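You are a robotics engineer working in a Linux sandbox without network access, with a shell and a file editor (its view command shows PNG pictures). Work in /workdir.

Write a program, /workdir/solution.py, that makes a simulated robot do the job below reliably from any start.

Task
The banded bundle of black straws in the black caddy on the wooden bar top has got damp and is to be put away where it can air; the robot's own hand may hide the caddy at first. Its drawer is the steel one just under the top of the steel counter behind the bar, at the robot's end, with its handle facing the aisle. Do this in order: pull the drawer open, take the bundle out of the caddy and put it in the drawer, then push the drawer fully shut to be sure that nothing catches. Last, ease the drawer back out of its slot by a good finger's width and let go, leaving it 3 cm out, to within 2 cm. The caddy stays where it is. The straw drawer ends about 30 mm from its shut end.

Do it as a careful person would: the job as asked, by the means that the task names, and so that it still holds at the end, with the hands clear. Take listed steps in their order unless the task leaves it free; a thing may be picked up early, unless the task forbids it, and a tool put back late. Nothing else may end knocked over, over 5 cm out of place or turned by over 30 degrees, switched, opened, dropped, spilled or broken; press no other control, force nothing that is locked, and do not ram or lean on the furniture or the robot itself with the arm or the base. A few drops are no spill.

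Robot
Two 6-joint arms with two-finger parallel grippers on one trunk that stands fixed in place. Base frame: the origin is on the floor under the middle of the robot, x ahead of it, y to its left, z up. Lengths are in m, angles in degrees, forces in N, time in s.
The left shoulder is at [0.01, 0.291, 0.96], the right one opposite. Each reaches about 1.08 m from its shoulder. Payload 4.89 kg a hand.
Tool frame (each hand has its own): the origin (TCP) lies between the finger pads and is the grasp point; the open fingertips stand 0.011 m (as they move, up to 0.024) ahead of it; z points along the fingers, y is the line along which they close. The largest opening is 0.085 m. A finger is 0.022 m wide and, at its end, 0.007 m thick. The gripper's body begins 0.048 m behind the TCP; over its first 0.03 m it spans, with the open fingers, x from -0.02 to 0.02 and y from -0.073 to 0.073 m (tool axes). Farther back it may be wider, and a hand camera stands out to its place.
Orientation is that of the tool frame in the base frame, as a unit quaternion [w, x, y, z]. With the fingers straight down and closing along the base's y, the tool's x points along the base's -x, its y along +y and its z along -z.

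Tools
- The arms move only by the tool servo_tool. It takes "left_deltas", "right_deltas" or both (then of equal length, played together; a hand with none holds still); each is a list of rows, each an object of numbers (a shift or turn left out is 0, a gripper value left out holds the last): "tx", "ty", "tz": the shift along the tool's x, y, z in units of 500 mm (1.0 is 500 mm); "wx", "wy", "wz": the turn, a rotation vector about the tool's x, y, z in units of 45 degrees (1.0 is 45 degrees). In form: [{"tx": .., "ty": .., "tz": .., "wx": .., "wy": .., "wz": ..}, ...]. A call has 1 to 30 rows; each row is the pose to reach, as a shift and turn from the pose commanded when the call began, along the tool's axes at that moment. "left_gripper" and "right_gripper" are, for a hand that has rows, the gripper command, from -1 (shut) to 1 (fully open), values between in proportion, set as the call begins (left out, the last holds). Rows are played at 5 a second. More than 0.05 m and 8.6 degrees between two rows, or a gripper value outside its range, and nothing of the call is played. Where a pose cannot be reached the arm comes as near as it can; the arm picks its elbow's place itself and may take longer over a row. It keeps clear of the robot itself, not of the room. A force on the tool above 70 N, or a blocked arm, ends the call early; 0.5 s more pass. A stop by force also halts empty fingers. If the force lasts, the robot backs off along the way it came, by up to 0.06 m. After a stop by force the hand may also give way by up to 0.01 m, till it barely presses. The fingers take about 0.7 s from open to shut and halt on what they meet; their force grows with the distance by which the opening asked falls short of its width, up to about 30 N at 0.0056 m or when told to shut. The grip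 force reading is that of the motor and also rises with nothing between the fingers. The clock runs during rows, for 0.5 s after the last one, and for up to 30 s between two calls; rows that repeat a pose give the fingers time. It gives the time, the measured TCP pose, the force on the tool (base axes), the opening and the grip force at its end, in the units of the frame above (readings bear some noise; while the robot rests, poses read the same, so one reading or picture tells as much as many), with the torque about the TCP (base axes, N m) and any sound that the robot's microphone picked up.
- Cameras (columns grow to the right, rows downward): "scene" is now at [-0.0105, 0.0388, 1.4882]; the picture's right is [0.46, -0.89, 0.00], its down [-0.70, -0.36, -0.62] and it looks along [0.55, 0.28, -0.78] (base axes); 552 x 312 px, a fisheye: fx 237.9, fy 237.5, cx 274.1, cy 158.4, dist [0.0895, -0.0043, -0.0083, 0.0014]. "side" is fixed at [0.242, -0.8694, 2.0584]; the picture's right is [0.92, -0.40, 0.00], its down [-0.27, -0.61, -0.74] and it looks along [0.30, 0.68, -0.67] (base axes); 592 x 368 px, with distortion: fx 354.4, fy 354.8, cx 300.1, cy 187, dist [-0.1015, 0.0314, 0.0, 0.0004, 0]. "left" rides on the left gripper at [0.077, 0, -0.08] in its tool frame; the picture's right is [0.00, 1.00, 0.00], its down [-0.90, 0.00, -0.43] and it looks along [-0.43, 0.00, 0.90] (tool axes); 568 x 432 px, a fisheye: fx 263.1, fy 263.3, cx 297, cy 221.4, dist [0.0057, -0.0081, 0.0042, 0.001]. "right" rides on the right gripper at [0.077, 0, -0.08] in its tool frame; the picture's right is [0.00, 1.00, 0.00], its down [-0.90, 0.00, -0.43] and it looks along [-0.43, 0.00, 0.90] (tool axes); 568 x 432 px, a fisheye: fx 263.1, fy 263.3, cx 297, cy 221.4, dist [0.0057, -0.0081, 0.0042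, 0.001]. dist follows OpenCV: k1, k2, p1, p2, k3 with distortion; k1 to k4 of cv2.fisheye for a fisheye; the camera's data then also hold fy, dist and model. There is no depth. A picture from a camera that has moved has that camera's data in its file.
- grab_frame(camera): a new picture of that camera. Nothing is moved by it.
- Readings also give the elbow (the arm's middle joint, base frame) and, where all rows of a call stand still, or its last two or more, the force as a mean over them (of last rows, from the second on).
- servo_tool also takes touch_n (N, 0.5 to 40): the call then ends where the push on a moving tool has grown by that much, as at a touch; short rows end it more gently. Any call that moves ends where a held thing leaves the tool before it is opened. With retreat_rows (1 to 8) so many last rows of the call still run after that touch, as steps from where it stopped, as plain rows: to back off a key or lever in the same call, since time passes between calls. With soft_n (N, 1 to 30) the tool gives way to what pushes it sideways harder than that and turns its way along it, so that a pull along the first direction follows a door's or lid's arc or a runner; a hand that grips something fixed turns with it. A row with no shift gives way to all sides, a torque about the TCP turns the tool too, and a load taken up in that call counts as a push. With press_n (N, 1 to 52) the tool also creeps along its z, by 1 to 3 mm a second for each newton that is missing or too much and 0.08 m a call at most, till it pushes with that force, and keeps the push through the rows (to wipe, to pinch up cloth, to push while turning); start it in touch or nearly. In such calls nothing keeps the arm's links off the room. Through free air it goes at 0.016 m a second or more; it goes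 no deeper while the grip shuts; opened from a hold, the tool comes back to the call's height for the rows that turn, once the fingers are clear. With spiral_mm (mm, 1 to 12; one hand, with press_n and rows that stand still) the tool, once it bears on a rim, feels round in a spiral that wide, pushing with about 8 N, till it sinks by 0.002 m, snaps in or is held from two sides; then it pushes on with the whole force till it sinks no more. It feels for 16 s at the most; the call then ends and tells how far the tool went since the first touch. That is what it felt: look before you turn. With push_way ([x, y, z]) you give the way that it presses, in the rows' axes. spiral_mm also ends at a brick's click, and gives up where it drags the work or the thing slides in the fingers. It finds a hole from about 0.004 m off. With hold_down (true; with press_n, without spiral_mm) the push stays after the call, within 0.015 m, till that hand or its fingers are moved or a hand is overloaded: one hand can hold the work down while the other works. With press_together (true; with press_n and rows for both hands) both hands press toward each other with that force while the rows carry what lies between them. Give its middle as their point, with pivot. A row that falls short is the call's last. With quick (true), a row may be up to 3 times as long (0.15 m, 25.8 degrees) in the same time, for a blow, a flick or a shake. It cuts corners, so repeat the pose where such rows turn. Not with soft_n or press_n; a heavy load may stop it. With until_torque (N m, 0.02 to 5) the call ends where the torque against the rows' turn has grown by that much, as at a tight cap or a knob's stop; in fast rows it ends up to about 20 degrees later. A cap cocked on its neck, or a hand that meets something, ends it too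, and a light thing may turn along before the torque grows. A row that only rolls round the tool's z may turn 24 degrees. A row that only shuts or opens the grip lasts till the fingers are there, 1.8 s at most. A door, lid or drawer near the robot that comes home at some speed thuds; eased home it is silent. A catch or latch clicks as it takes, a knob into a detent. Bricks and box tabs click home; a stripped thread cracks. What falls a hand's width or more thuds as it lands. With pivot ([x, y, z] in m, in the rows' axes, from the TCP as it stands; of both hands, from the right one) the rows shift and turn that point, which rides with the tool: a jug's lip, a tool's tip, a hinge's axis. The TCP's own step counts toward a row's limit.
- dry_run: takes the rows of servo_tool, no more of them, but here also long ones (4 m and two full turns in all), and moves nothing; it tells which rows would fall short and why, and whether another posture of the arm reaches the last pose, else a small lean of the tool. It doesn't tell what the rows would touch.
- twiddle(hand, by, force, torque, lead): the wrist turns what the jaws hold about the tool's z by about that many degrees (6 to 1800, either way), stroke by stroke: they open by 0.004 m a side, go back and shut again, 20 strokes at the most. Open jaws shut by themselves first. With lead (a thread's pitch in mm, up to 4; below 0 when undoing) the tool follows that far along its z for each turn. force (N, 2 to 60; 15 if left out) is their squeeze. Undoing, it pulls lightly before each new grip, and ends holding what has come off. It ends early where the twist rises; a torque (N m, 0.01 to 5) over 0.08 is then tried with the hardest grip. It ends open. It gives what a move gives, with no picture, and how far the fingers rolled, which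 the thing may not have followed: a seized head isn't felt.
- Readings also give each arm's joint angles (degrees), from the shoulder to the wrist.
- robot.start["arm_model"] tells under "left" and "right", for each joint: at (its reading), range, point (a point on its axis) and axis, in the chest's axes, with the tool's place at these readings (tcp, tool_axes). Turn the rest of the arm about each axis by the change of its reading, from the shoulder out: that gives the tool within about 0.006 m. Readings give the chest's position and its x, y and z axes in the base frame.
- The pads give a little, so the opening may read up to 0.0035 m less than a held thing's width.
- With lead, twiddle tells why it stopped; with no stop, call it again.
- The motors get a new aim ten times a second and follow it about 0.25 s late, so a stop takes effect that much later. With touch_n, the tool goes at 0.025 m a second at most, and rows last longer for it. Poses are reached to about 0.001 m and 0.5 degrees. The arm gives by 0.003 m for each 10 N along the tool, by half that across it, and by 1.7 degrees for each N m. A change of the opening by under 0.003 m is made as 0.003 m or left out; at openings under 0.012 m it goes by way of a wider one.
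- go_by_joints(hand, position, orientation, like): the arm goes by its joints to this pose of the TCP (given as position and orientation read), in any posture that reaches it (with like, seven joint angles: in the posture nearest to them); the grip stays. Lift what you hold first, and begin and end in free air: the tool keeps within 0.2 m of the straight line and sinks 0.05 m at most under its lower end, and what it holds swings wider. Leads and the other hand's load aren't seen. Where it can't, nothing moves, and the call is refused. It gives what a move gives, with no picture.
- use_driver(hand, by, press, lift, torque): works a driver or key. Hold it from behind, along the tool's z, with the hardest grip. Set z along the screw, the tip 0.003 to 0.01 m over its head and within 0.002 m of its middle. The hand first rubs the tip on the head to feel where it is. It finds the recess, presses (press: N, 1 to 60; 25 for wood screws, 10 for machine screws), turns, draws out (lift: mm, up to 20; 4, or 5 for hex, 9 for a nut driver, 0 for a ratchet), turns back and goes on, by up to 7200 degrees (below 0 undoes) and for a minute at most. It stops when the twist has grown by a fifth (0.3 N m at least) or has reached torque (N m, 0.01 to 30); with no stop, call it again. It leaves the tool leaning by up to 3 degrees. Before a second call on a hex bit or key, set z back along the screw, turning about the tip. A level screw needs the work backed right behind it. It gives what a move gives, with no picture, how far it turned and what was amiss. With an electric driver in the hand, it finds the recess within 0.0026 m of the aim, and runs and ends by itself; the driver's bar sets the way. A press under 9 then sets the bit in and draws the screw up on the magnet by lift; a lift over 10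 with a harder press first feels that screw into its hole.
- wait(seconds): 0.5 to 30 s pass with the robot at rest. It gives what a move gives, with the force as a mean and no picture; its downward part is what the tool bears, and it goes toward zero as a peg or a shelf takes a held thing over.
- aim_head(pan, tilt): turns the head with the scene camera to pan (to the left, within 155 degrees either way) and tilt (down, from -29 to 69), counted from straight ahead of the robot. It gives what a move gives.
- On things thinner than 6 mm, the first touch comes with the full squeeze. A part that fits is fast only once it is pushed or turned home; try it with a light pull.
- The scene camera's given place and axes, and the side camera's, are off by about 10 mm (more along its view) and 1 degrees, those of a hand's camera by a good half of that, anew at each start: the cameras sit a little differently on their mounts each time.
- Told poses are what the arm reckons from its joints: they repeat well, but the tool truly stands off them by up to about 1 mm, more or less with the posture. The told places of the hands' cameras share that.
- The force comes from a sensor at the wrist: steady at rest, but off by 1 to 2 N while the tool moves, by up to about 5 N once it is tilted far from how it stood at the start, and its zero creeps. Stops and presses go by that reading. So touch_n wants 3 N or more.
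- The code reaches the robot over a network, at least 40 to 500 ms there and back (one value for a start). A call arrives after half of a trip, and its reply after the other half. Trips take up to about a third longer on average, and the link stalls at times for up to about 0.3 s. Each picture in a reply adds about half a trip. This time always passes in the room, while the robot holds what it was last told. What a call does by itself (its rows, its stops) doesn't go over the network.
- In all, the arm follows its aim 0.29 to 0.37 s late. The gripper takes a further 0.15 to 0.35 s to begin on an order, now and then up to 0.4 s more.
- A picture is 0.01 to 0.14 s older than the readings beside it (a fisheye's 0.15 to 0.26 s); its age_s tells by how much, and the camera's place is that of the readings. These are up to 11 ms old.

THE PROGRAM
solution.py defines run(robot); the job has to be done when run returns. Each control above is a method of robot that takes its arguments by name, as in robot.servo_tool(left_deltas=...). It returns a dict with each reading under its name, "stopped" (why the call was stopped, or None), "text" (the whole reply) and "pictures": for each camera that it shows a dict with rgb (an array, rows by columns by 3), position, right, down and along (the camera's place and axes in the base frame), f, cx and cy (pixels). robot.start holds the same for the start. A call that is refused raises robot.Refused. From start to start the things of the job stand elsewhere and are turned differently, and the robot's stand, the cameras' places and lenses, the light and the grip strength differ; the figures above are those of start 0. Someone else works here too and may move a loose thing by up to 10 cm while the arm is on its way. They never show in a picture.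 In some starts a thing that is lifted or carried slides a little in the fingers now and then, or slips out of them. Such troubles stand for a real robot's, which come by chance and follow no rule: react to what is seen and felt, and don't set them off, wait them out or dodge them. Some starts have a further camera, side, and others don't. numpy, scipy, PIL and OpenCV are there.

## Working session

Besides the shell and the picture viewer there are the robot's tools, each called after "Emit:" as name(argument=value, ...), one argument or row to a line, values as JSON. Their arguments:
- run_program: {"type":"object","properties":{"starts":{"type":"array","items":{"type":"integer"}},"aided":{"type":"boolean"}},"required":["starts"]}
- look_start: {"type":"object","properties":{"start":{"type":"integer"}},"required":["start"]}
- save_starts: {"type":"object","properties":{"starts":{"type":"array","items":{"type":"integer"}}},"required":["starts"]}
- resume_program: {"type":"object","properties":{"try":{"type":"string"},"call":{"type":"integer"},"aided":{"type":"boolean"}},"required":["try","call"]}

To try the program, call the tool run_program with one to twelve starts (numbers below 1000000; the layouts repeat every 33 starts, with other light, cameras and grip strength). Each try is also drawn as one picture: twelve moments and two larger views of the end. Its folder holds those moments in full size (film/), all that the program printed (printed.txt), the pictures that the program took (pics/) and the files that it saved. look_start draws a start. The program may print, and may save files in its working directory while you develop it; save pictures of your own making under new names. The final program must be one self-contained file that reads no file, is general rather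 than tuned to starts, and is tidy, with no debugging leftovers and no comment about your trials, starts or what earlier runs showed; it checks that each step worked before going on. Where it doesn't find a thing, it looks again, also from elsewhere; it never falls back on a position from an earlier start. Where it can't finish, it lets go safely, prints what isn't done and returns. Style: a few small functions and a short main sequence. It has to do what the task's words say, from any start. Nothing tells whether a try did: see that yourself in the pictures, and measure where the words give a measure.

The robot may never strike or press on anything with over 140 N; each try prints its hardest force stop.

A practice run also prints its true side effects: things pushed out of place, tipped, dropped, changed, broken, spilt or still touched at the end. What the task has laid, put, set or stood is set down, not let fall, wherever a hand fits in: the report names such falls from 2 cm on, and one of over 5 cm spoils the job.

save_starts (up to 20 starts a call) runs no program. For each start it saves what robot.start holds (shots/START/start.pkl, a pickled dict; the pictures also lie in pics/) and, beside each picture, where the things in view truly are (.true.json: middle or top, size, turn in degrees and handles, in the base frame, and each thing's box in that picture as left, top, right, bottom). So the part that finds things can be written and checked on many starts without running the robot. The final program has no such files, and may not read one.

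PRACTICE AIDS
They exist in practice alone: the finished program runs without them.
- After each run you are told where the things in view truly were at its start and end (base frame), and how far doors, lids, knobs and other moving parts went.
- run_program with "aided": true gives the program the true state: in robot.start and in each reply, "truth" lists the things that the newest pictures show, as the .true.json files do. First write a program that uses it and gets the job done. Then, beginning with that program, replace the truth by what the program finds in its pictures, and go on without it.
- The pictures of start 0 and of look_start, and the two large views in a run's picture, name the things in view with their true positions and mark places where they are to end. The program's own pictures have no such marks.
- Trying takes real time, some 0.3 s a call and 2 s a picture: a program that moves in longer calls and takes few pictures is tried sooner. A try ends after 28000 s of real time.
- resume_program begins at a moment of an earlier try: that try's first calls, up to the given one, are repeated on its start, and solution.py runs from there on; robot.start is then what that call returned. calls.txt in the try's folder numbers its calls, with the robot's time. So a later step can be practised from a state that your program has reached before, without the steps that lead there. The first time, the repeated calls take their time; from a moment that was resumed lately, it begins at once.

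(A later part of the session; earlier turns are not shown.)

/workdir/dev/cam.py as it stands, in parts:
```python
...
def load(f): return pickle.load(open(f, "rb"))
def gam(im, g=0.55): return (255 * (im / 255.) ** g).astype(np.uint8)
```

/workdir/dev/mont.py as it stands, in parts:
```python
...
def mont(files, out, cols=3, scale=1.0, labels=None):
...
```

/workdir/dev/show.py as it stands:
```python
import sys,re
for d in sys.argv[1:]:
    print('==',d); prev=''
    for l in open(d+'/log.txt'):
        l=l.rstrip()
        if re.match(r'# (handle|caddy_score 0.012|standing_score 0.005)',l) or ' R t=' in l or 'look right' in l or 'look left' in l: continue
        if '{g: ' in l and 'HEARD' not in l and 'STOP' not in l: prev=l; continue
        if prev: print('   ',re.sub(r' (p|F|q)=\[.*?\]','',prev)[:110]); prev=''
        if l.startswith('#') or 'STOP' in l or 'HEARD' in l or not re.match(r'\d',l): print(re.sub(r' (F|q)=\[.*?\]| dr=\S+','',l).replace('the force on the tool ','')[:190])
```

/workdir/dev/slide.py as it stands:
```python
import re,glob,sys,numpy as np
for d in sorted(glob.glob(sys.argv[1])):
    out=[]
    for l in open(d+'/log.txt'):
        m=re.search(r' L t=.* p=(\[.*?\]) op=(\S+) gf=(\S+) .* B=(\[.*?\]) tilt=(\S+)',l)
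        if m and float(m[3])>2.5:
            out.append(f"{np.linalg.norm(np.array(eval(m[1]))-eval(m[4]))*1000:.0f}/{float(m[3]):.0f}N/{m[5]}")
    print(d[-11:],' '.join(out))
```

Emit:
run_program(
  starts=[1,2,3,4,5,6],
  aided=true,
)

```text
start 1: the program ran to its end; ended at 202 s after 95 calls; force stops 0; side effects: none; picture: runs/013_start1/film.png
truly, at the start (base frame, m): straw drawer middle [0.57, 0.232, 0.755], slid to 0.0 (shut 0.0, open 0.36); banded straw bundle middle [0.674, 0.628, 1.209], turned -179.0 degrees
truly, at the end (base frame, m): straw drawer middle [0.57, 0.204, 0.755], slid to 0.0287 (shut 0.0, open 0.36); banded straw bundle middle [0.578, 0.31, 0.738], turned -89.0 degrees; tea light middle [0.601, 0.152, 0.727], turned -178.0 degrees; tea light middle [0.66, 0.15, 0.727], turned -180.0 degrees; tea light middle [0.54, 0.15, 0.727], turned -176.0 degrees; tea light middle [0.72, 0.152, 0.727], turned -176.0 degrees; tea light middle [0.481, 0.152, 0.727], turned 172.0 degrees; bar towel middle [0.554, 0.27, 0.881], its own corners [[0.611, 0.371, 0.881], [0.608, 0.37, 0.883], [0.607, 0.171, 0.883], [0.609, 0.17, 0.881]], 55% lying open; tea light middle [0.421, 0.152, 0.727], turned 179.0 degrees; tea light middle [0.601, 0.241, 0.727], turned -178.0 degrees; tea light middle [0.66, 0.24, 0.727], turned -173.0 degrees; tea light middle [0.54, 0.241, 0.727], turned -177.0 degrees; tea light middle [0.72, 0.241, 0.727], turned 179.0 degrees; tea light middle [0.481, 0.242, 0.727], turned -177.0 degrees; tea light middle [0.42, 0.241, 0.727], turned -180.0 degrees; glasswasher program dial middle [0.95, 0.047, 0.647], turned to 0.0 degrees (shut 0.0, open 240.0)
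truly, parts that move: straw drawer slides from 0 (shut) to 360 (open) mm: 0 at the start, 0 to 351.8 on the way, 28.7 at the end; glasswasher program dial turns from 0 (shut) to 240 (open) degrees: 0 at the start, 0 to 0 on the way, 0 at the end; glasswasher power button slides from 0 (shut) to 2 (open) mm: -0 at the start, -0 to -0 on the way, -0 at the end; cleaning cupboard door turns from 0 (shut) to 100 (open) degrees: 0 at the start, 0 to 0 on the way, 0 at the end

start 2: the program ran to its end; ended at 334 s after 152 calls; force stops 4, the hardest at 98 N; side effects: straws was dropped, not set down; banded straw bundle was let fall 39 cm into its place; picture: runs/013_start2/film.png
truly, at the start (base frame, m): straw drawer middle [0.62, 0.082, 0.755], slid to 0.0 (shut 0.0, open 0.36); banded straw bundle middle [1.0, 0.478, 1.209], turned -179.0 degrees
truly, at the end (base frame, m): straw drawer middle [0.62, -0.278, 0.755], slid to 0.36 (shut 0.0, open 0.36); banded straw bundle middle [0.972, 0.113, 0.898], turned 165.0 degrees; straw drawer top [0.62, -0.195, 0.72], turned 0.0 degrees; tea light middle [0.59, -0.328, 0.727], turned -176.0 degrees; tea light middle [0.651, -0.327, 0.727], turned -178.0 degrees; tea light middle [0.471, -0.327, 0.727], turned 179.0 degrees; tea light middle [0.47, -0.237, 0.727], turned -179.0 degrees; tea light middle [0.71, -0.328, 0.727], turned -179.0 degrees; tea light middle [0.53, -0.328, 0.727], turned 173.0 degrees; tea light middle [0.53, -0.237, 0.727], turned -176.0 degrees; tea light middle [0.77, -0.327, 0.727], turned -175.0 degrees; tea light middle [0.59, -0.238, 0.727], turned -176.0 degrees; tea light middle [0.65, -0.238, 0.727], turned -178.0 degrees; tea light middle [0.71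, -0.238, 0.727], turned -173.0 degrees; tea light middle [0.77, -0.237, 0.727], turned 179.0 degrees
truly, parts that move: straw drawer slides from 0 (shut) to 360 (open) mm: 0 at the start, 0 to 360 on the way, 360 at the end; glasswasher program dial turns from 0 (shut) to 240 (open) degrees: 0 at the start, 0 to 0 on the way, 0 at the end; glasswasher power button slides from 0 (shut) to 2 (open) mm: -0 at the start, -0 to -0 on the way, -0 at the end; cleaning cupboard door turns from 0 (shut) to 100 (open) degrees: 0 at the start, 0 to 0 on the way, 0 at the end
Stopped: the bundle could not be found and held. Not done: put the bundle in it, push it shut, leave it 3 cm out.

start 3: the program ran to its end; ended at 398 s after 207 calls; force stops 0; side effects: straws was dropped, not set down; banded straw bundle was let fall 34 cm into its place; picture: runs/013_start3/film.png
truly, at the start (base frame, m): straw drawer middle [0.52, 0.182, 0.755], slid to 0.0 (shut 0.0, open 0.36); banded straw bundle middle [0.647, 0.578, 1.209], turned -179.0 degrees
truly, at the end (base frame, m): straw drawer middle [0.52, -0.17, 0.755], slid to 0.3525 (shut 0.0, open 0.36); banded straw bundle middle [0.58, 0.385, 0.985], turned 153.0 degrees; straw drawer top [0.52, -0.088, 0.72], turned 0.0 degrees; tea light middle [0.49, -0.224, 0.727], turned -176.0 degrees; tea light middle [0.551, -0.222, 0.727], turned -178.0 degrees; tea light middle [0.61, -0.224, 0.727], turned -180.0 degrees; tea light middle [0.43, -0.222, 0.727], turned 172.0 degrees; tea light middle [0.67, -0.222, 0.727], turned -176.0 degrees; tea light middle [0.371, -0.222, 0.727], turned 179.0 degrees; tea light middle [0.55, -0.133, 0.727], turned -178.0 degrees; tea light middle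 [0.49, -0.133, 0.727], turned -177.0 degrees; tea light middle [0.61, -0.133, 0.727], turned -173.0 degrees; tea light middle [0.43, -0.132, 0.727], turned -177.0 degrees; tea light middle [0.67, -0.133, 0.727], turned 179.0 degrees; tea light middle [0.37, -0.133, 0.727], turned -180.0 degrees; straw caddy middle [0.67, 0.6, 1.157], turned 180.0 degrees
truly, parts that move: straw drawer slides from 0 (shut) to 360 (open) mm: 0 at the start, 0 to 353.1 on the way, 352.5 at the end; glasswasher program dial turns from 0 (shut) to 240 (open) degrees: 0 at the start, 0 to 0 on the way, 0 at the end; glasswasher power button slides from 0 (shut) to 2 (open) mm: -0 at the start, -0 to -0 on the way, -0 at the end; cleaning cupboard door turns from 0 (shut) to 100 (open) degrees: 0 at the start, 0 to 0 on the way, 0 at the end
Stopped: the bundle could not be found and held. Not done: put the bundle in it, push it shut, leave it 3 cm out.

start 4: the program ran to its end; ended at 623 s after 275 calls; force stops 1, the hardest at 70 N; side effects: none; picture: runs/013_start4/film.png
truly, at the start (base frame, m): straw drawer middle [0.57, 0.332, 0.755], slid to 0.0 (shut 0.0, open 0.36); banded straw bundle middle [0.839, 0.895, 1.209], turned -179.0 degrees
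truly, at the end (base frame, m): straw drawer middle [0.57, -0.02, 0.755], slid to 0.3524 (shut 0.0, open 0.36); banded straw bundle middle [0.77, 0.587, 0.898], turned 112.0 degrees; straw drawer top [0.57, 0.062, 0.72], turned 0.0 degrees; tea light middle [0.54, -0.073, 0.727], turned -176.0 degrees; tea light middle [0.601, -0.072, 0.727], turned -178.0 degrees; tea light middle [0.66, -0.073, 0.727], turned -180.0 degrees; tea light middle [0.48, -0.072, 0.727], turned 172.0 degrees; tea light middle [0.72, -0.072, 0.727], turned -176.0 degrees; tea light middle [0.421, -0.072, 0.727], turned 179.0 degrees; tea light middle [0.6, 0.017, 0.727], turned -178.0 degrees; tea light middle [0.54, 0.017, 0.727], turned -177.0 degrees; tea light middle [0.42, 0.018, 0.727], turned -180.0 degrees; tea light middle [0.48, 0.018, 0.727], turned -177.0 degrees; tea light middle [0.66, 0.017, 0.727], turned -173.0 degrees; tea light middle [0.72, 0.017, 0.727], turned 179.0 degrees
truly, parts that move: straw drawer slides from 0 (shut) to 360 (open) mm: 0 at the start, 0 to 353.2 on the way, 352.4 at the end; glasswasher program dial turns from 0 (shut) to 240 (open) degrees: 0 at the start, 0 to 0 on the way, 0 at the end; glasswasher power button slides from 0 (shut) to 2 (open) mm: -0 at the start, -0 to -0 on the way, -0 at the end; cleaning cupboard door turns from 0 (shut) to 100 (open) degrees: 0 at the start, 0 to 0 on the way, 0 at the end
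Stopped: the bundle could not be found and held. Not done: put the bundle in it, push it shut, leave it 3 cm out.

start 5: the program ran to its end; ended at 268 s after 104 calls; force stops 0; side effects: none; picture: runs/013_start5/film.png
truly, at the start (base frame, m): straw drawer middle [0.67, 0.032, 0.755], slid to 0.0 (shut 0.0, open 0.36); banded straw bundle middle [0.894, 0.428, 1.209], turned -179.0 degrees
truly, at the end (base frame, m): straw drawer middle [0.67, 0.004, 0.755], slid to 0.0281 (shut 0.0, open 0.36); banded straw bundle middle [0.631, 0.113, 0.738], turned 90.0 degrees; tea light middle [0.701, -0.048, 0.727], turned -178.0 degrees; tea light middle [0.64, -0.049, 0.727], turned -176.0 degrees; tea light middle [0.76, -0.049, 0.727], turned -180.0 degrees; tea light middle [0.58, -0.048, 0.727], turned 172.0 degrees; tea light middle [0.82, -0.048, 0.727], turned -176.0 degrees; tea light middle [0.521, -0.048, 0.727], turned 179.0 degrees; bar towel middle [0.657, 0.07, 0.881], its own corners [[0.71, 0.173, 0.881], [0.707, 0.173, 0.883], [0.713, -0.026, 0.883], [0.715, -0.027, 0.881]], 55% lying open; tea light middle [0.7, 0.041, 0.727], turned -178.0 degrees; tea light middle [0.64, 0.041, 0.727], turned -177.0 degrees; tea light middle [0.76, 0.041, 0.727], turned -173.0 degrees; tea light middle [0.58, 0.042, 0.727], turned -177.0 degrees; tea light middle [0.82, 0.042, 0.727], turned 179.0 degrees; tea light middle [0.52, 0.042, 0.727], turned -180.0 degrees; glasswasher program dial middle [1.05, -0.153, 0.647], turned to 0.0 degrees (shut 0.0, open 240.0)
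truly, parts that move: straw drawer slides from 0 (shut) to 360 (open) mm: 0 at the start, 0 to 352.7 on the way, 28.1 at the end; glasswasher program dial turns from 0 (shut) to 240 (open) degrees: 0 at the start, 0 to 0 on the way, 0 at the end; glasswasher power button slides from 0 (shut) to 2 (open) mm: -0 at the start, -0 to -0 on the way, -0 at the end; cleaning cupboard door turns from 0 (shut) to 100 (open) degrees: 0 at the start, 0 to 0 on the way, 0 at the end

start 6: the program ran to its end; ended at 340 s after 157 calls; force stops 4, the hardest at 108 N; side effects: straws was dropped, not set down; banded straw bundle was let fall 20 cm into its place; picture: runs/013_start6/film.png
truly, at the start (base frame, m): straw drawer middle [0.57, 0.232, 0.755], slid to 0.0 (shut 0.0, open 0.36); banded straw bundle middle [0.839, 0.816, 1.209], turned -179.0 degrees
truly, at the end (base frame, m): straw drawer middle [0.57, -0.12, 0.755], slid to 0.3519 (shut 0.0, open 0.36); banded straw bundle middle [0.642, 0.01, 0.738], turned -77.0 degrees; straw drawer top [0.57, -0.037, 0.72], turned 0.0 degrees; tea light middle [0.601, -0.172, 0.727], turned -178.0 degrees; tea light middle [0.54, -0.173, 0.727], turned -176.0 degrees; tea light middle [0.66, -0.173, 0.727], turned -180.0 degrees; tea light middle [0.48, -0.172, 0.727], turned 172.0 degrees; tea light middle [0.72, -0.172, 0.727], turned -176.0 degrees; tea light middle [0.421, -0.172, 0.727], turned 179.0 degrees; tea light middle [0.66, -0.083, 0.727], turned -173.0 degrees; tea light middle [0.602, -0.084, 0.727], turned -178.0 degrees; bar towel middle [0.554, 0.27, 0.881], its own corners [[0.611, 0.371, 0.881], [0.608, 0.37, 0.883], [0.607, 0.171, 0.883], [0.609, 0.17, 0.881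]], 55% lying open; tea light middle [0.537, -0.083, 0.727], turned -174.0 degrees; tea light middle [0.72, -0.082, 0.727], turned 179.0 degrees; tea light middle [0.48, -0.082, 0.727], turned -177.0 degrees; tea light middle [0.42, -0.082, 0.727], turned -180.0 degrees
truly, parts that move: straw drawer slides from 0 (shut) to 360 (open) mm: 0 at the start, 0 to 352 on the way, 351.9 at the end; glasswasher program dial turns from 0 (shut) to 240 (open) degrees: 0 at the start, 0 to 0 on the way, 0 at the end; glasswasher power button slides from 0 (shut) to 2 (open) mm: -0 at the start, -0 to -0 on the way, -0 at the end; cleaning cupboard door turns from 0 (shut) to 100 (open) degrees: 0 at the start, 0 to 0 on the way, 0 at the end
Stopped: the bundle could not be found and held. Not done: put the bundle in it, push it shut, leave it 3 cm out.
```

```bash
cd /workdir/dev && for s in 2 3 4 6; do python show.py ../runs/013_start$s | sed -n '/TEST DROP/,$p' | head -n 26 | cut -c1-175; echo; done
```

```text
# TEST DROP
    46 L t=97 4 {g: 0.0473} op=0.0476 gf=0.1 B=[0.976, 0.451, 1.32] tilt=0 yaw=-175.0 dr=0.3519
47 L t=102 19  p=[0.5184, 0.0302, 1.3488] op=0.0476 gf=0.1 B=[0.972, 0.113, 0.898] tilt=89 yaw=165.0  HEARD thud, thud, thud
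    48 L t=104 5 {g: 0.085} op=0.0852 gf=0.0 B=[0.972, 0.113, 0.898] tilt=89 yaw=165.0 dr=0.3518
# caddy_score 0.005 [ 0.9931  0.4937  1.1575 -0.0488] [0.71] 0.0s
# standing_score 0.004 [ 0.9176  0.5547  1.257  -0.025   0.4375] [0.51 0.09 0.07] 0.1s
    58 L t=128 5 {g: 0.085} op=0.0852 gf=0.0 B=[0.972, 0.113, 0.898] tilt=89 yaw=165.0 dr=0.3515
# lying_score 0.011 [  0.4777   0.3818   0.899  -40.       0.    ] [0.19 0.22] 0.6s
# lying_score 0.005 [  0.4667   0.3988   0.8915 -50.       0.275 ] [0.12 0.18] 0.4s
    64 L t=138 5 {g: 0.085} op=0.0852 gf=0.1 B=[0.972, 0.113, 0.898] tilt=89 yaw=165.0 dr=0.3515
# lying_score 0.011 [  0.5074  -0.4081   0.739  -10.       0.    ] [0.29 0.33] 0.3s
# lying_score 0.005 [ 0.5274 -0.4311  0.7215 -4.5    -0.125 ] [0.55 0.46] 0.4s
    69 L t=147 5 {g: 0.058} op=0.0584 gf=0.1 B=[0.972, 0.113, 0.898] tilt=89 yaw=165.0 dr=0.3514
70 L t=150 14  p=[0.5001, -0.3882, 0.8176] op=0.062 gf=2.9 B=[0.972, 0.113, 0.898] tilt=89 yaw=165.0 STOP in row 14 (left hand): passed its limit at 98 N (the reading
    71 L t=153 5 {g: 0.058} op=0.062 gf=2.8 B=[0.972, 0.113, 0.898] tilt=89 yaw=165.0 dr=0.3552
    74 L t=162 5 {g: 0.085} op=0.0852 gf=0.2 B=[0.972, 0.113, 0.898] tilt=89 yaw=165.0 dr=0.3552
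# caddy_score 0.005 [ 0.9961  0.4937  1.1575 -3.7988] [0.69] 0.0s
# standing_score 0.004 [ 0.9631  0.4612  1.257  -0.1125 -0.15  ] [0.09 0.28 0.14] 0.1s
    84 L t=185 5 {g: 0.085} op=0.0852 gf=0.0 B=[0.972, 0.113, 0.898] tilt=89 yaw=165.0 dr=0.3551
# lying_score 0.011 [  0.4777   0.3818   0.899  -40.       0.    ] [0.2  0.22] 0.7s
# lying_score 0.005 [  0.4637   0.4048   0.894  -51.       0.35  ] [0.11 0.19] 0.4s
    90 L t=196 5 {g: 0.085} op=0.0852 gf=0.1 B=[0.972, 0.113, 0.898] tilt=89 yaw=165.0 dr=0.3551
# lying_score 0.011 [ 0.5274 -0.4081  0.739   0.      0.    ] [0.23 0.34] 0.3s
# lying_score 0.005 [ 0.5194 -0.4261  0.7415  5.      0.225 ] [0.56 0.5 ] 0.3s
    95 L t=204 5 {g: 0.058} op=0.0584 gf=0.1 B=[0.972, 0.113, 0.898] tilt=89 yaw=165.0 dr=0.3551
96 L t=208 14  p=[0.4993, -0.3914, 0.8187] op=0.0616 gf=1.7 B=[0.972, 0.113, 0.898] tilt=89 yaw=165.0 STOP in row 14 (left hand): passed its limit at 70 N (the reading

# TEST DROP
48 L t=93 4 {g: 0.046} p=[0.5947, 0.3868, 1.377] op=0.0467 gf=0.0 B=[0.581, 0.39, 0.986] tilt=2 yaw=147.0  HEARD thud
    50 L t=98 5 {g: 0.085} op=0.0853 gf=0.0 B=[0.575, 0.382, 0.986] tilt=4 yaw=150.0 dr=0.353
# caddy_score 0.005 [0.6655 0.6051 1.1575 3.5714] [0.74] 0.0s
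# standing_score 0.004 [0.5995 0.6161 1.257  0.0375 0.0125] [0.1  0.44 0.21] 0.1s
    60 L t=118 5 {g: 0.085} op=0.0853 gf=0.0 B=[0.58, 0.385, 0.985] tilt=0 yaw=153.0 dr=0.3528
# lying_score 0.011 [ 0.635   0.4428  0.899  50.      0.    ] [0.23 0.38] 0.8s
# lying_score 0.005 [ 0.621   0.4338  0.919  46.5    -0.1   ] [0.21 0.28] 0.4s
    66 L t=128 5 {g: 0.085} op=0.0853 gf=0.0 B=[0.58, 0.385, 0.985] tilt=0 yaw=153.0 dr=0.3528
# lying_score 0.011 [  0.3738  -0.3069   0.739  -10.       0.    ] [0.2  0.23] 0.3s
# lying_score 0.005 [ 0.3978 -0.3119  0.7665 -4.     -0.25  ] [0.52 0.47] 0.3s
    71 L t=136 5 {g: 0.058} op=0.0583 gf=0.2 B=[0.58, 0.385, 0.985] tilt=0 yaw=153.0 dr=0.3528
73 L t=141 21 {touch_n: 4} p=[0.3973, -0.3101, 0.8111] op=0.0583 gf=0.9 B=[0.58, 0.385, 0.985] tilt=0 yaw=153.0 STOP in row 4 (left hand): changed by as much as was asked; the
    97 L t=191 5 {g: 0.058} op=0.058 gf=0.0 B=[0.58, 0.385, 0.985] tilt=0 yaw=153.0 dr=0.352
    100 L t=197 5 {g: 0.085} op=0.0847 gf=0.0 B=[0.58, 0.385, 0.985] tilt=0 yaw=153.0 dr=0.3521
# caddy_score 0.005 [0.6655 0.6038 1.1575 3.5714] [0.74] 0.0s
# standing_score 0.004 [ 0.671   0.5473  1.257   0.     -0.1   ] [0.15 0.44 0.05] 0.1s
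    110 L t=219 5 {g: 0.085} op=0.0847 gf=0.0 B=[0.58, 0.385, 0.985] tilt=0 yaw=153.0 dr=0.3523
# lying_score 0.011 [ 0.625   0.4428  0.899  50.      0.    ] [0.22 0.41] 0.7s
# lying_score 0.005 [ 0.632   0.4458  0.894  47.     -0.05  ] [0.19 0.32] 0.3s
    116 L t=228 5 {g: 0.085} op=0.0847 gf=0.0 B=[0.58, 0.385, 0.985] tilt=0 yaw=153.0 dr=0.3523
# lying_score 0.011 [ 0.4038 -0.3069  0.739  10.      0.    ] [0.22 0.22] 0.3s
# lying_score 0.005 [ 0.3978 -0.3169  0.7515  7.      0.3   ] [0.47 0.41] 0.4s
    121 L t=236 5 {g: 0.058} op=0.058 gf=0.0 B=[0.58, 0.385, 0.985] tilt=0 yaw=153.0 dr=0.3523
123 L t=240 21 {touch_n: 4} p=[0.3964, -0.3166, 0.8058] op=0.058 gf=0.1 B=[0.58, 0.385, 0.985] tilt=0 yaw=153.0 STOP in row 2 (left hand): changed by as much as was asked; the
    148 L t=292 5 {g: 0.058} op=0.0583 gf=0.1 B=[0.58, 0.385, 0.985] tilt=0 yaw=153.0 dr=0.352

# TEST DROP
52 L t=118 4 {g: 0.0441} p=[0.673, 0.5303, 1.3652] op=0.0444 gf=0.1 B=[0.771, 0.587, 0.898] tilt=89 yaw=112.0  HEARD thud
    54 L t=124 5 {g: 0.085} op=0.0851 gf=0.1 B=[0.77, 0.587, 0.898] tilt=89 yaw=112.0 dr=0.3531
# caddy_score 0.005 [ 0.8709  0.9234  1.1575 -0.1298] [0.61] 0.0s
# standing_score 0.004 [ 0.9204  0.9804  1.257  -0.0125 -0.0125] [ 0.21  0.36 -0.01] 0.1s
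    64 L t=148 5 {g: 0.085} op=0.0851 gf=0.1 B=[0.77, 0.587, 0.898] tilt=89 yaw=112.0 dr=0.3529
# lying_score 0.011 [ 0.763   0.5943  0.899  20.      0.    ] [0.1  0.54] 0.6s
# lying_score 0.005 [ 0.753   0.5883  0.8865 24.     -0.125 ] [0.16 0.42] 0.3s
    70 L t=159 5 {g: 0.085} op=0.0851 gf=0.1 B=[0.77, 0.587, 0.898] tilt=89 yaw=112.0 dr=0.3528
# lying_score 0.011 [ 0.4721 -0.1555  0.739   0.      0.    ] [0.17 0.12] 0.3s
# lying_score 0.005 [ 0.4741 -0.1615  0.774  -5.5    -0.125 ] [0.48 0.53] 0.3s
    75 L t=168 5 {g: 0.058} op=0.0584 gf=0.0 B=[0.77, 0.587, 0.898] tilt=89 yaw=112.0 dr=0.3528
77 L t=174 20 {touch_n: 4} p=[0.4742, -0.1608, 0.8079] op=0.0584 gf=1.2 B=[0.77, 0.587, 0.898] tilt=89 yaw=112.0 STOP in row 7 (left hand): changed by as much as was asked; th
    103 L t=232 5 {g: 0.058} op=0.0589 gf=0.0 B=[0.77, 0.587, 0.898] tilt=89 yaw=112.0 dr=0.3519
    106 L t=242 5 {g: 0.085} op=0.0851 gf=0.1 B=[0.77, 0.587, 0.898] tilt=89 yaw=112.0 dr=0.3521
# caddy_score 0.005 [ 0.8684  0.9222  1.1575 -0.1298] [0.61] 0.0s
# standing_score 0.004 [ 0.7994  0.8987  1.257  -0.0125  0.1   ] [ 0.21 -0.04  0.34] 0.1s
    116 L t=266 5 {g: 0.085} op=0.0851 gf=0.0 B=[0.77, 0.587, 0.898] tilt=89 yaw=112.0 dr=0.3523
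# lying_score 0.011 [ 0.763   0.5943  0.899  20.      0.    ] [0.08 0.56] 0.6s
# lying_score 0.005 [ 0.758   0.5943  0.8765 24.     -0.125 ] [0.14 0.43] 0.3s
    122 L t=277 5 {g: 0.085} op=0.0851 gf=0.1 B=[0.77, 0.587, 0.898] tilt=89 yaw=112.0 dr=0.3523
# lying_score 0.011 [  0.4421  -0.1555   0.739  -10.       0.    ] [0.17 0.12] 0.2s
# lying_score 0.005 [ 0.4671 -0.1615  0.774  -6.     -0.15  ] [0.51 0.52] 0.3s
    127 L t=285 5 {g: 0.058} op=0.0584 gf=0.1 B=[0.77, 0.587, 0.898] tilt=89 yaw=112.0 dr=0.3523
129 L t=292 20 {touch_n: 4} p=[0.4676, -0.1613, 0.8066] op=0.0584 gf=0.5 B=[0.77, 0.587, 0.898] tilt=89 yaw=112.0 STOP in row 8 (left hand): changed by as much as was asked; t
    160 L t=362 5 {g: 0.058} op=0.0584 gf=0.0 B=[0.77, 0.587, 0.898] tilt=89 yaw=112.0 dr=0.3519

# TEST DROP
51 L t=116 4 {g: 0.044} p=[0.5492, 0.0525, 1.0137] op=0.0439 gf=0.1 B=[0.642, 0.01, 0.738] tilt=89 yaw=-77.0  HEARD thud, thud
    53 L t=123 5 {g: 0.085} op=0.0852 gf=0.1 B=[0.642, 0.01, 0.738] tilt=89 yaw=-77.0 dr=0.3519
# caddy_score 0.005 [0.8561 0.8472 1.1575 3.6524] [0.67] 0.0s
# standing_score 0.004 [ 0.8191  0.8122  1.257  -0.075  -0.0125] [0.06 0.4  0.27] 0.1s
    63 L t=145 5 {g: 0.085} op=0.0847 gf=0.1 B=[0.642, 0.01, 0.738] tilt=89 yaw=-77.0 dr=0.3518
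# lying_score 0.011 [ 0.5409  0.0639  0.899  10.      0.    ] [0.44 0.34] 0.6s
# lying_score 0.005 [ 0.5529  0.0539  0.8665 -0.5    -0.05  ] [0.36 0.35] 0.3s
    69 L t=155 5 {g: 0.085} op=0.0852 gf=0.1 B=[0.642, 0.01, 0.738] tilt=89 yaw=-77.0 dr=0.3518
# lying_score 0.011 [ 0.6303  0.0141  0.739  20.      0.    ] [0.78 0.83] 0.3s
# lying_score 0.005 [ 0.6413  0.0141  0.7315 14.5     0.15  ] [0.77 0.87] 0.4s
    74 L t=164 5 {g: 0.058} op=0.0581 gf=0.1 B=[0.642, 0.01, 0.738] tilt=89 yaw=-77.0 dr=0.3518
75 L t=167 12  p=[0.6447, 0.0115, 0.8425] op=0.0588 gf=0.0 B=[0.642, 0.01, 0.738] tilt=89 yaw=-77.0 STOP in row 12 (left hand): passed its limit at 104 N (the readin
    76 L t=169 5 {g: 0.058} op=0.0576 gf=0.1 B=[0.642, 0.01, 0.738] tilt=89 yaw=-77.0 dr=0.3517
    79 L t=178 5 {g: 0.085} op=0.0852 gf=0.0 B=[0.642, 0.01, 0.738] tilt=89 yaw=-77.0 dr=0.3517
# caddy_score 0.005 [ 0.8736  0.8459  1.1575 -0.0976] [0.65] 0.0s
# standing_score 0.004 [ 0.8086  0.8529  1.257  -0.0125  0.025 ] [0.07 0.04 0.36] 0.1s
    89 L t=200 5 {g: 0.085} op=0.0852 gf=0.1 B=[0.642, 0.01, 0.738] tilt=89 yaw=-77.0 dr=0.3517
# lying_score 0.011 [ 0.5309  0.0639  0.899  10.      0.    ] [0.39 0.4 ] 0.7s
# lying_score 0.005 [ 0.5559  0.0539  0.864   0.     -0.05  ] [0.35 0.35] 0.4s
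    95 L t=210 5 {g: 0.085} op=0.0852 gf=0.0 B=[0.642, 0.01, 0.738] tilt=89 yaw=-77.0 dr=0.3518
# lying_score 0.011 [ 0.6303  0.0141  0.739  20.      0.    ] [0.77 0.78] 0.4s
# lying_score 0.005 [ 0.6403  0.0131  0.7215 14.     -0.025 ] [0.8  0.85] 0.4s
    100 L t=218 5 {g: 0.058} op=0.0581 gf=0.0 B=[0.642, 0.01, 0.738] tilt=89 yaw=-77.0 dr=0.3518
101 L t=221 12  p=[0.6442, 0.0107, 0.8438] op=0.0581 gf=0.2 B=[0.642, 0.01, 0.738] tilt=89 yaw=-77.0 STOP in row 12 (left hand): passed its limit at 108 N (the readin
    102 L t=224 5 {g: 0.058} op=0.0576 gf=0.0 B=[0.642, 0.01, 0.738] tilt=89 yaw=-77.0 dr=0.3518
```

```bash
cd /workdir/dev && python - <<'E'
from cam import *; from mont import mont
import glob
ims=[];lab=[]
for s,ns in ((2,(60,62,66)),(3,(62,64,68)),(4,(66,68,72)),(6,(65,67,71))):
    fs=sorted(glob.glob(f'../runs/013_start{s}/v*_left.pkl'))
    for n in ns:
        f=min(fs,key=lambda f:abs(int(f[-12:-9])-n)); ims.append(gam(load(f)['pic']['rgb'],0.7)); lab.append(f'{s} {f[-12:-9]}')
mont(ims,'/tmp/a.png',3,0.8,lab)
E
python slide.py '../runs/013_start*' | cut -c1-150
```

```text
/013_start1 50/7N/0 49/7N/0 49/10N/0 49/10N/0 49/10N/83 49/10N/90 49/10N/90 48/10N/90
/013_start2 49/6N/2 49/5N/2 49/6N/2 693/3N/89 693/3N/89
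/013_start3 50/9N/0 49/12N/0 50/12N/14
/013_start4 48/5N/0 48/6N/0 48/6N/17
/013_start5 50/7N/0 50/7N/0 49/7N/60 19/7N/91 18/6N/91 18/6N/81 19/6N/81 19/7N/87
/013_start6 49/6N/0 49/6N/0 50/6N/64 49/7N/86
```

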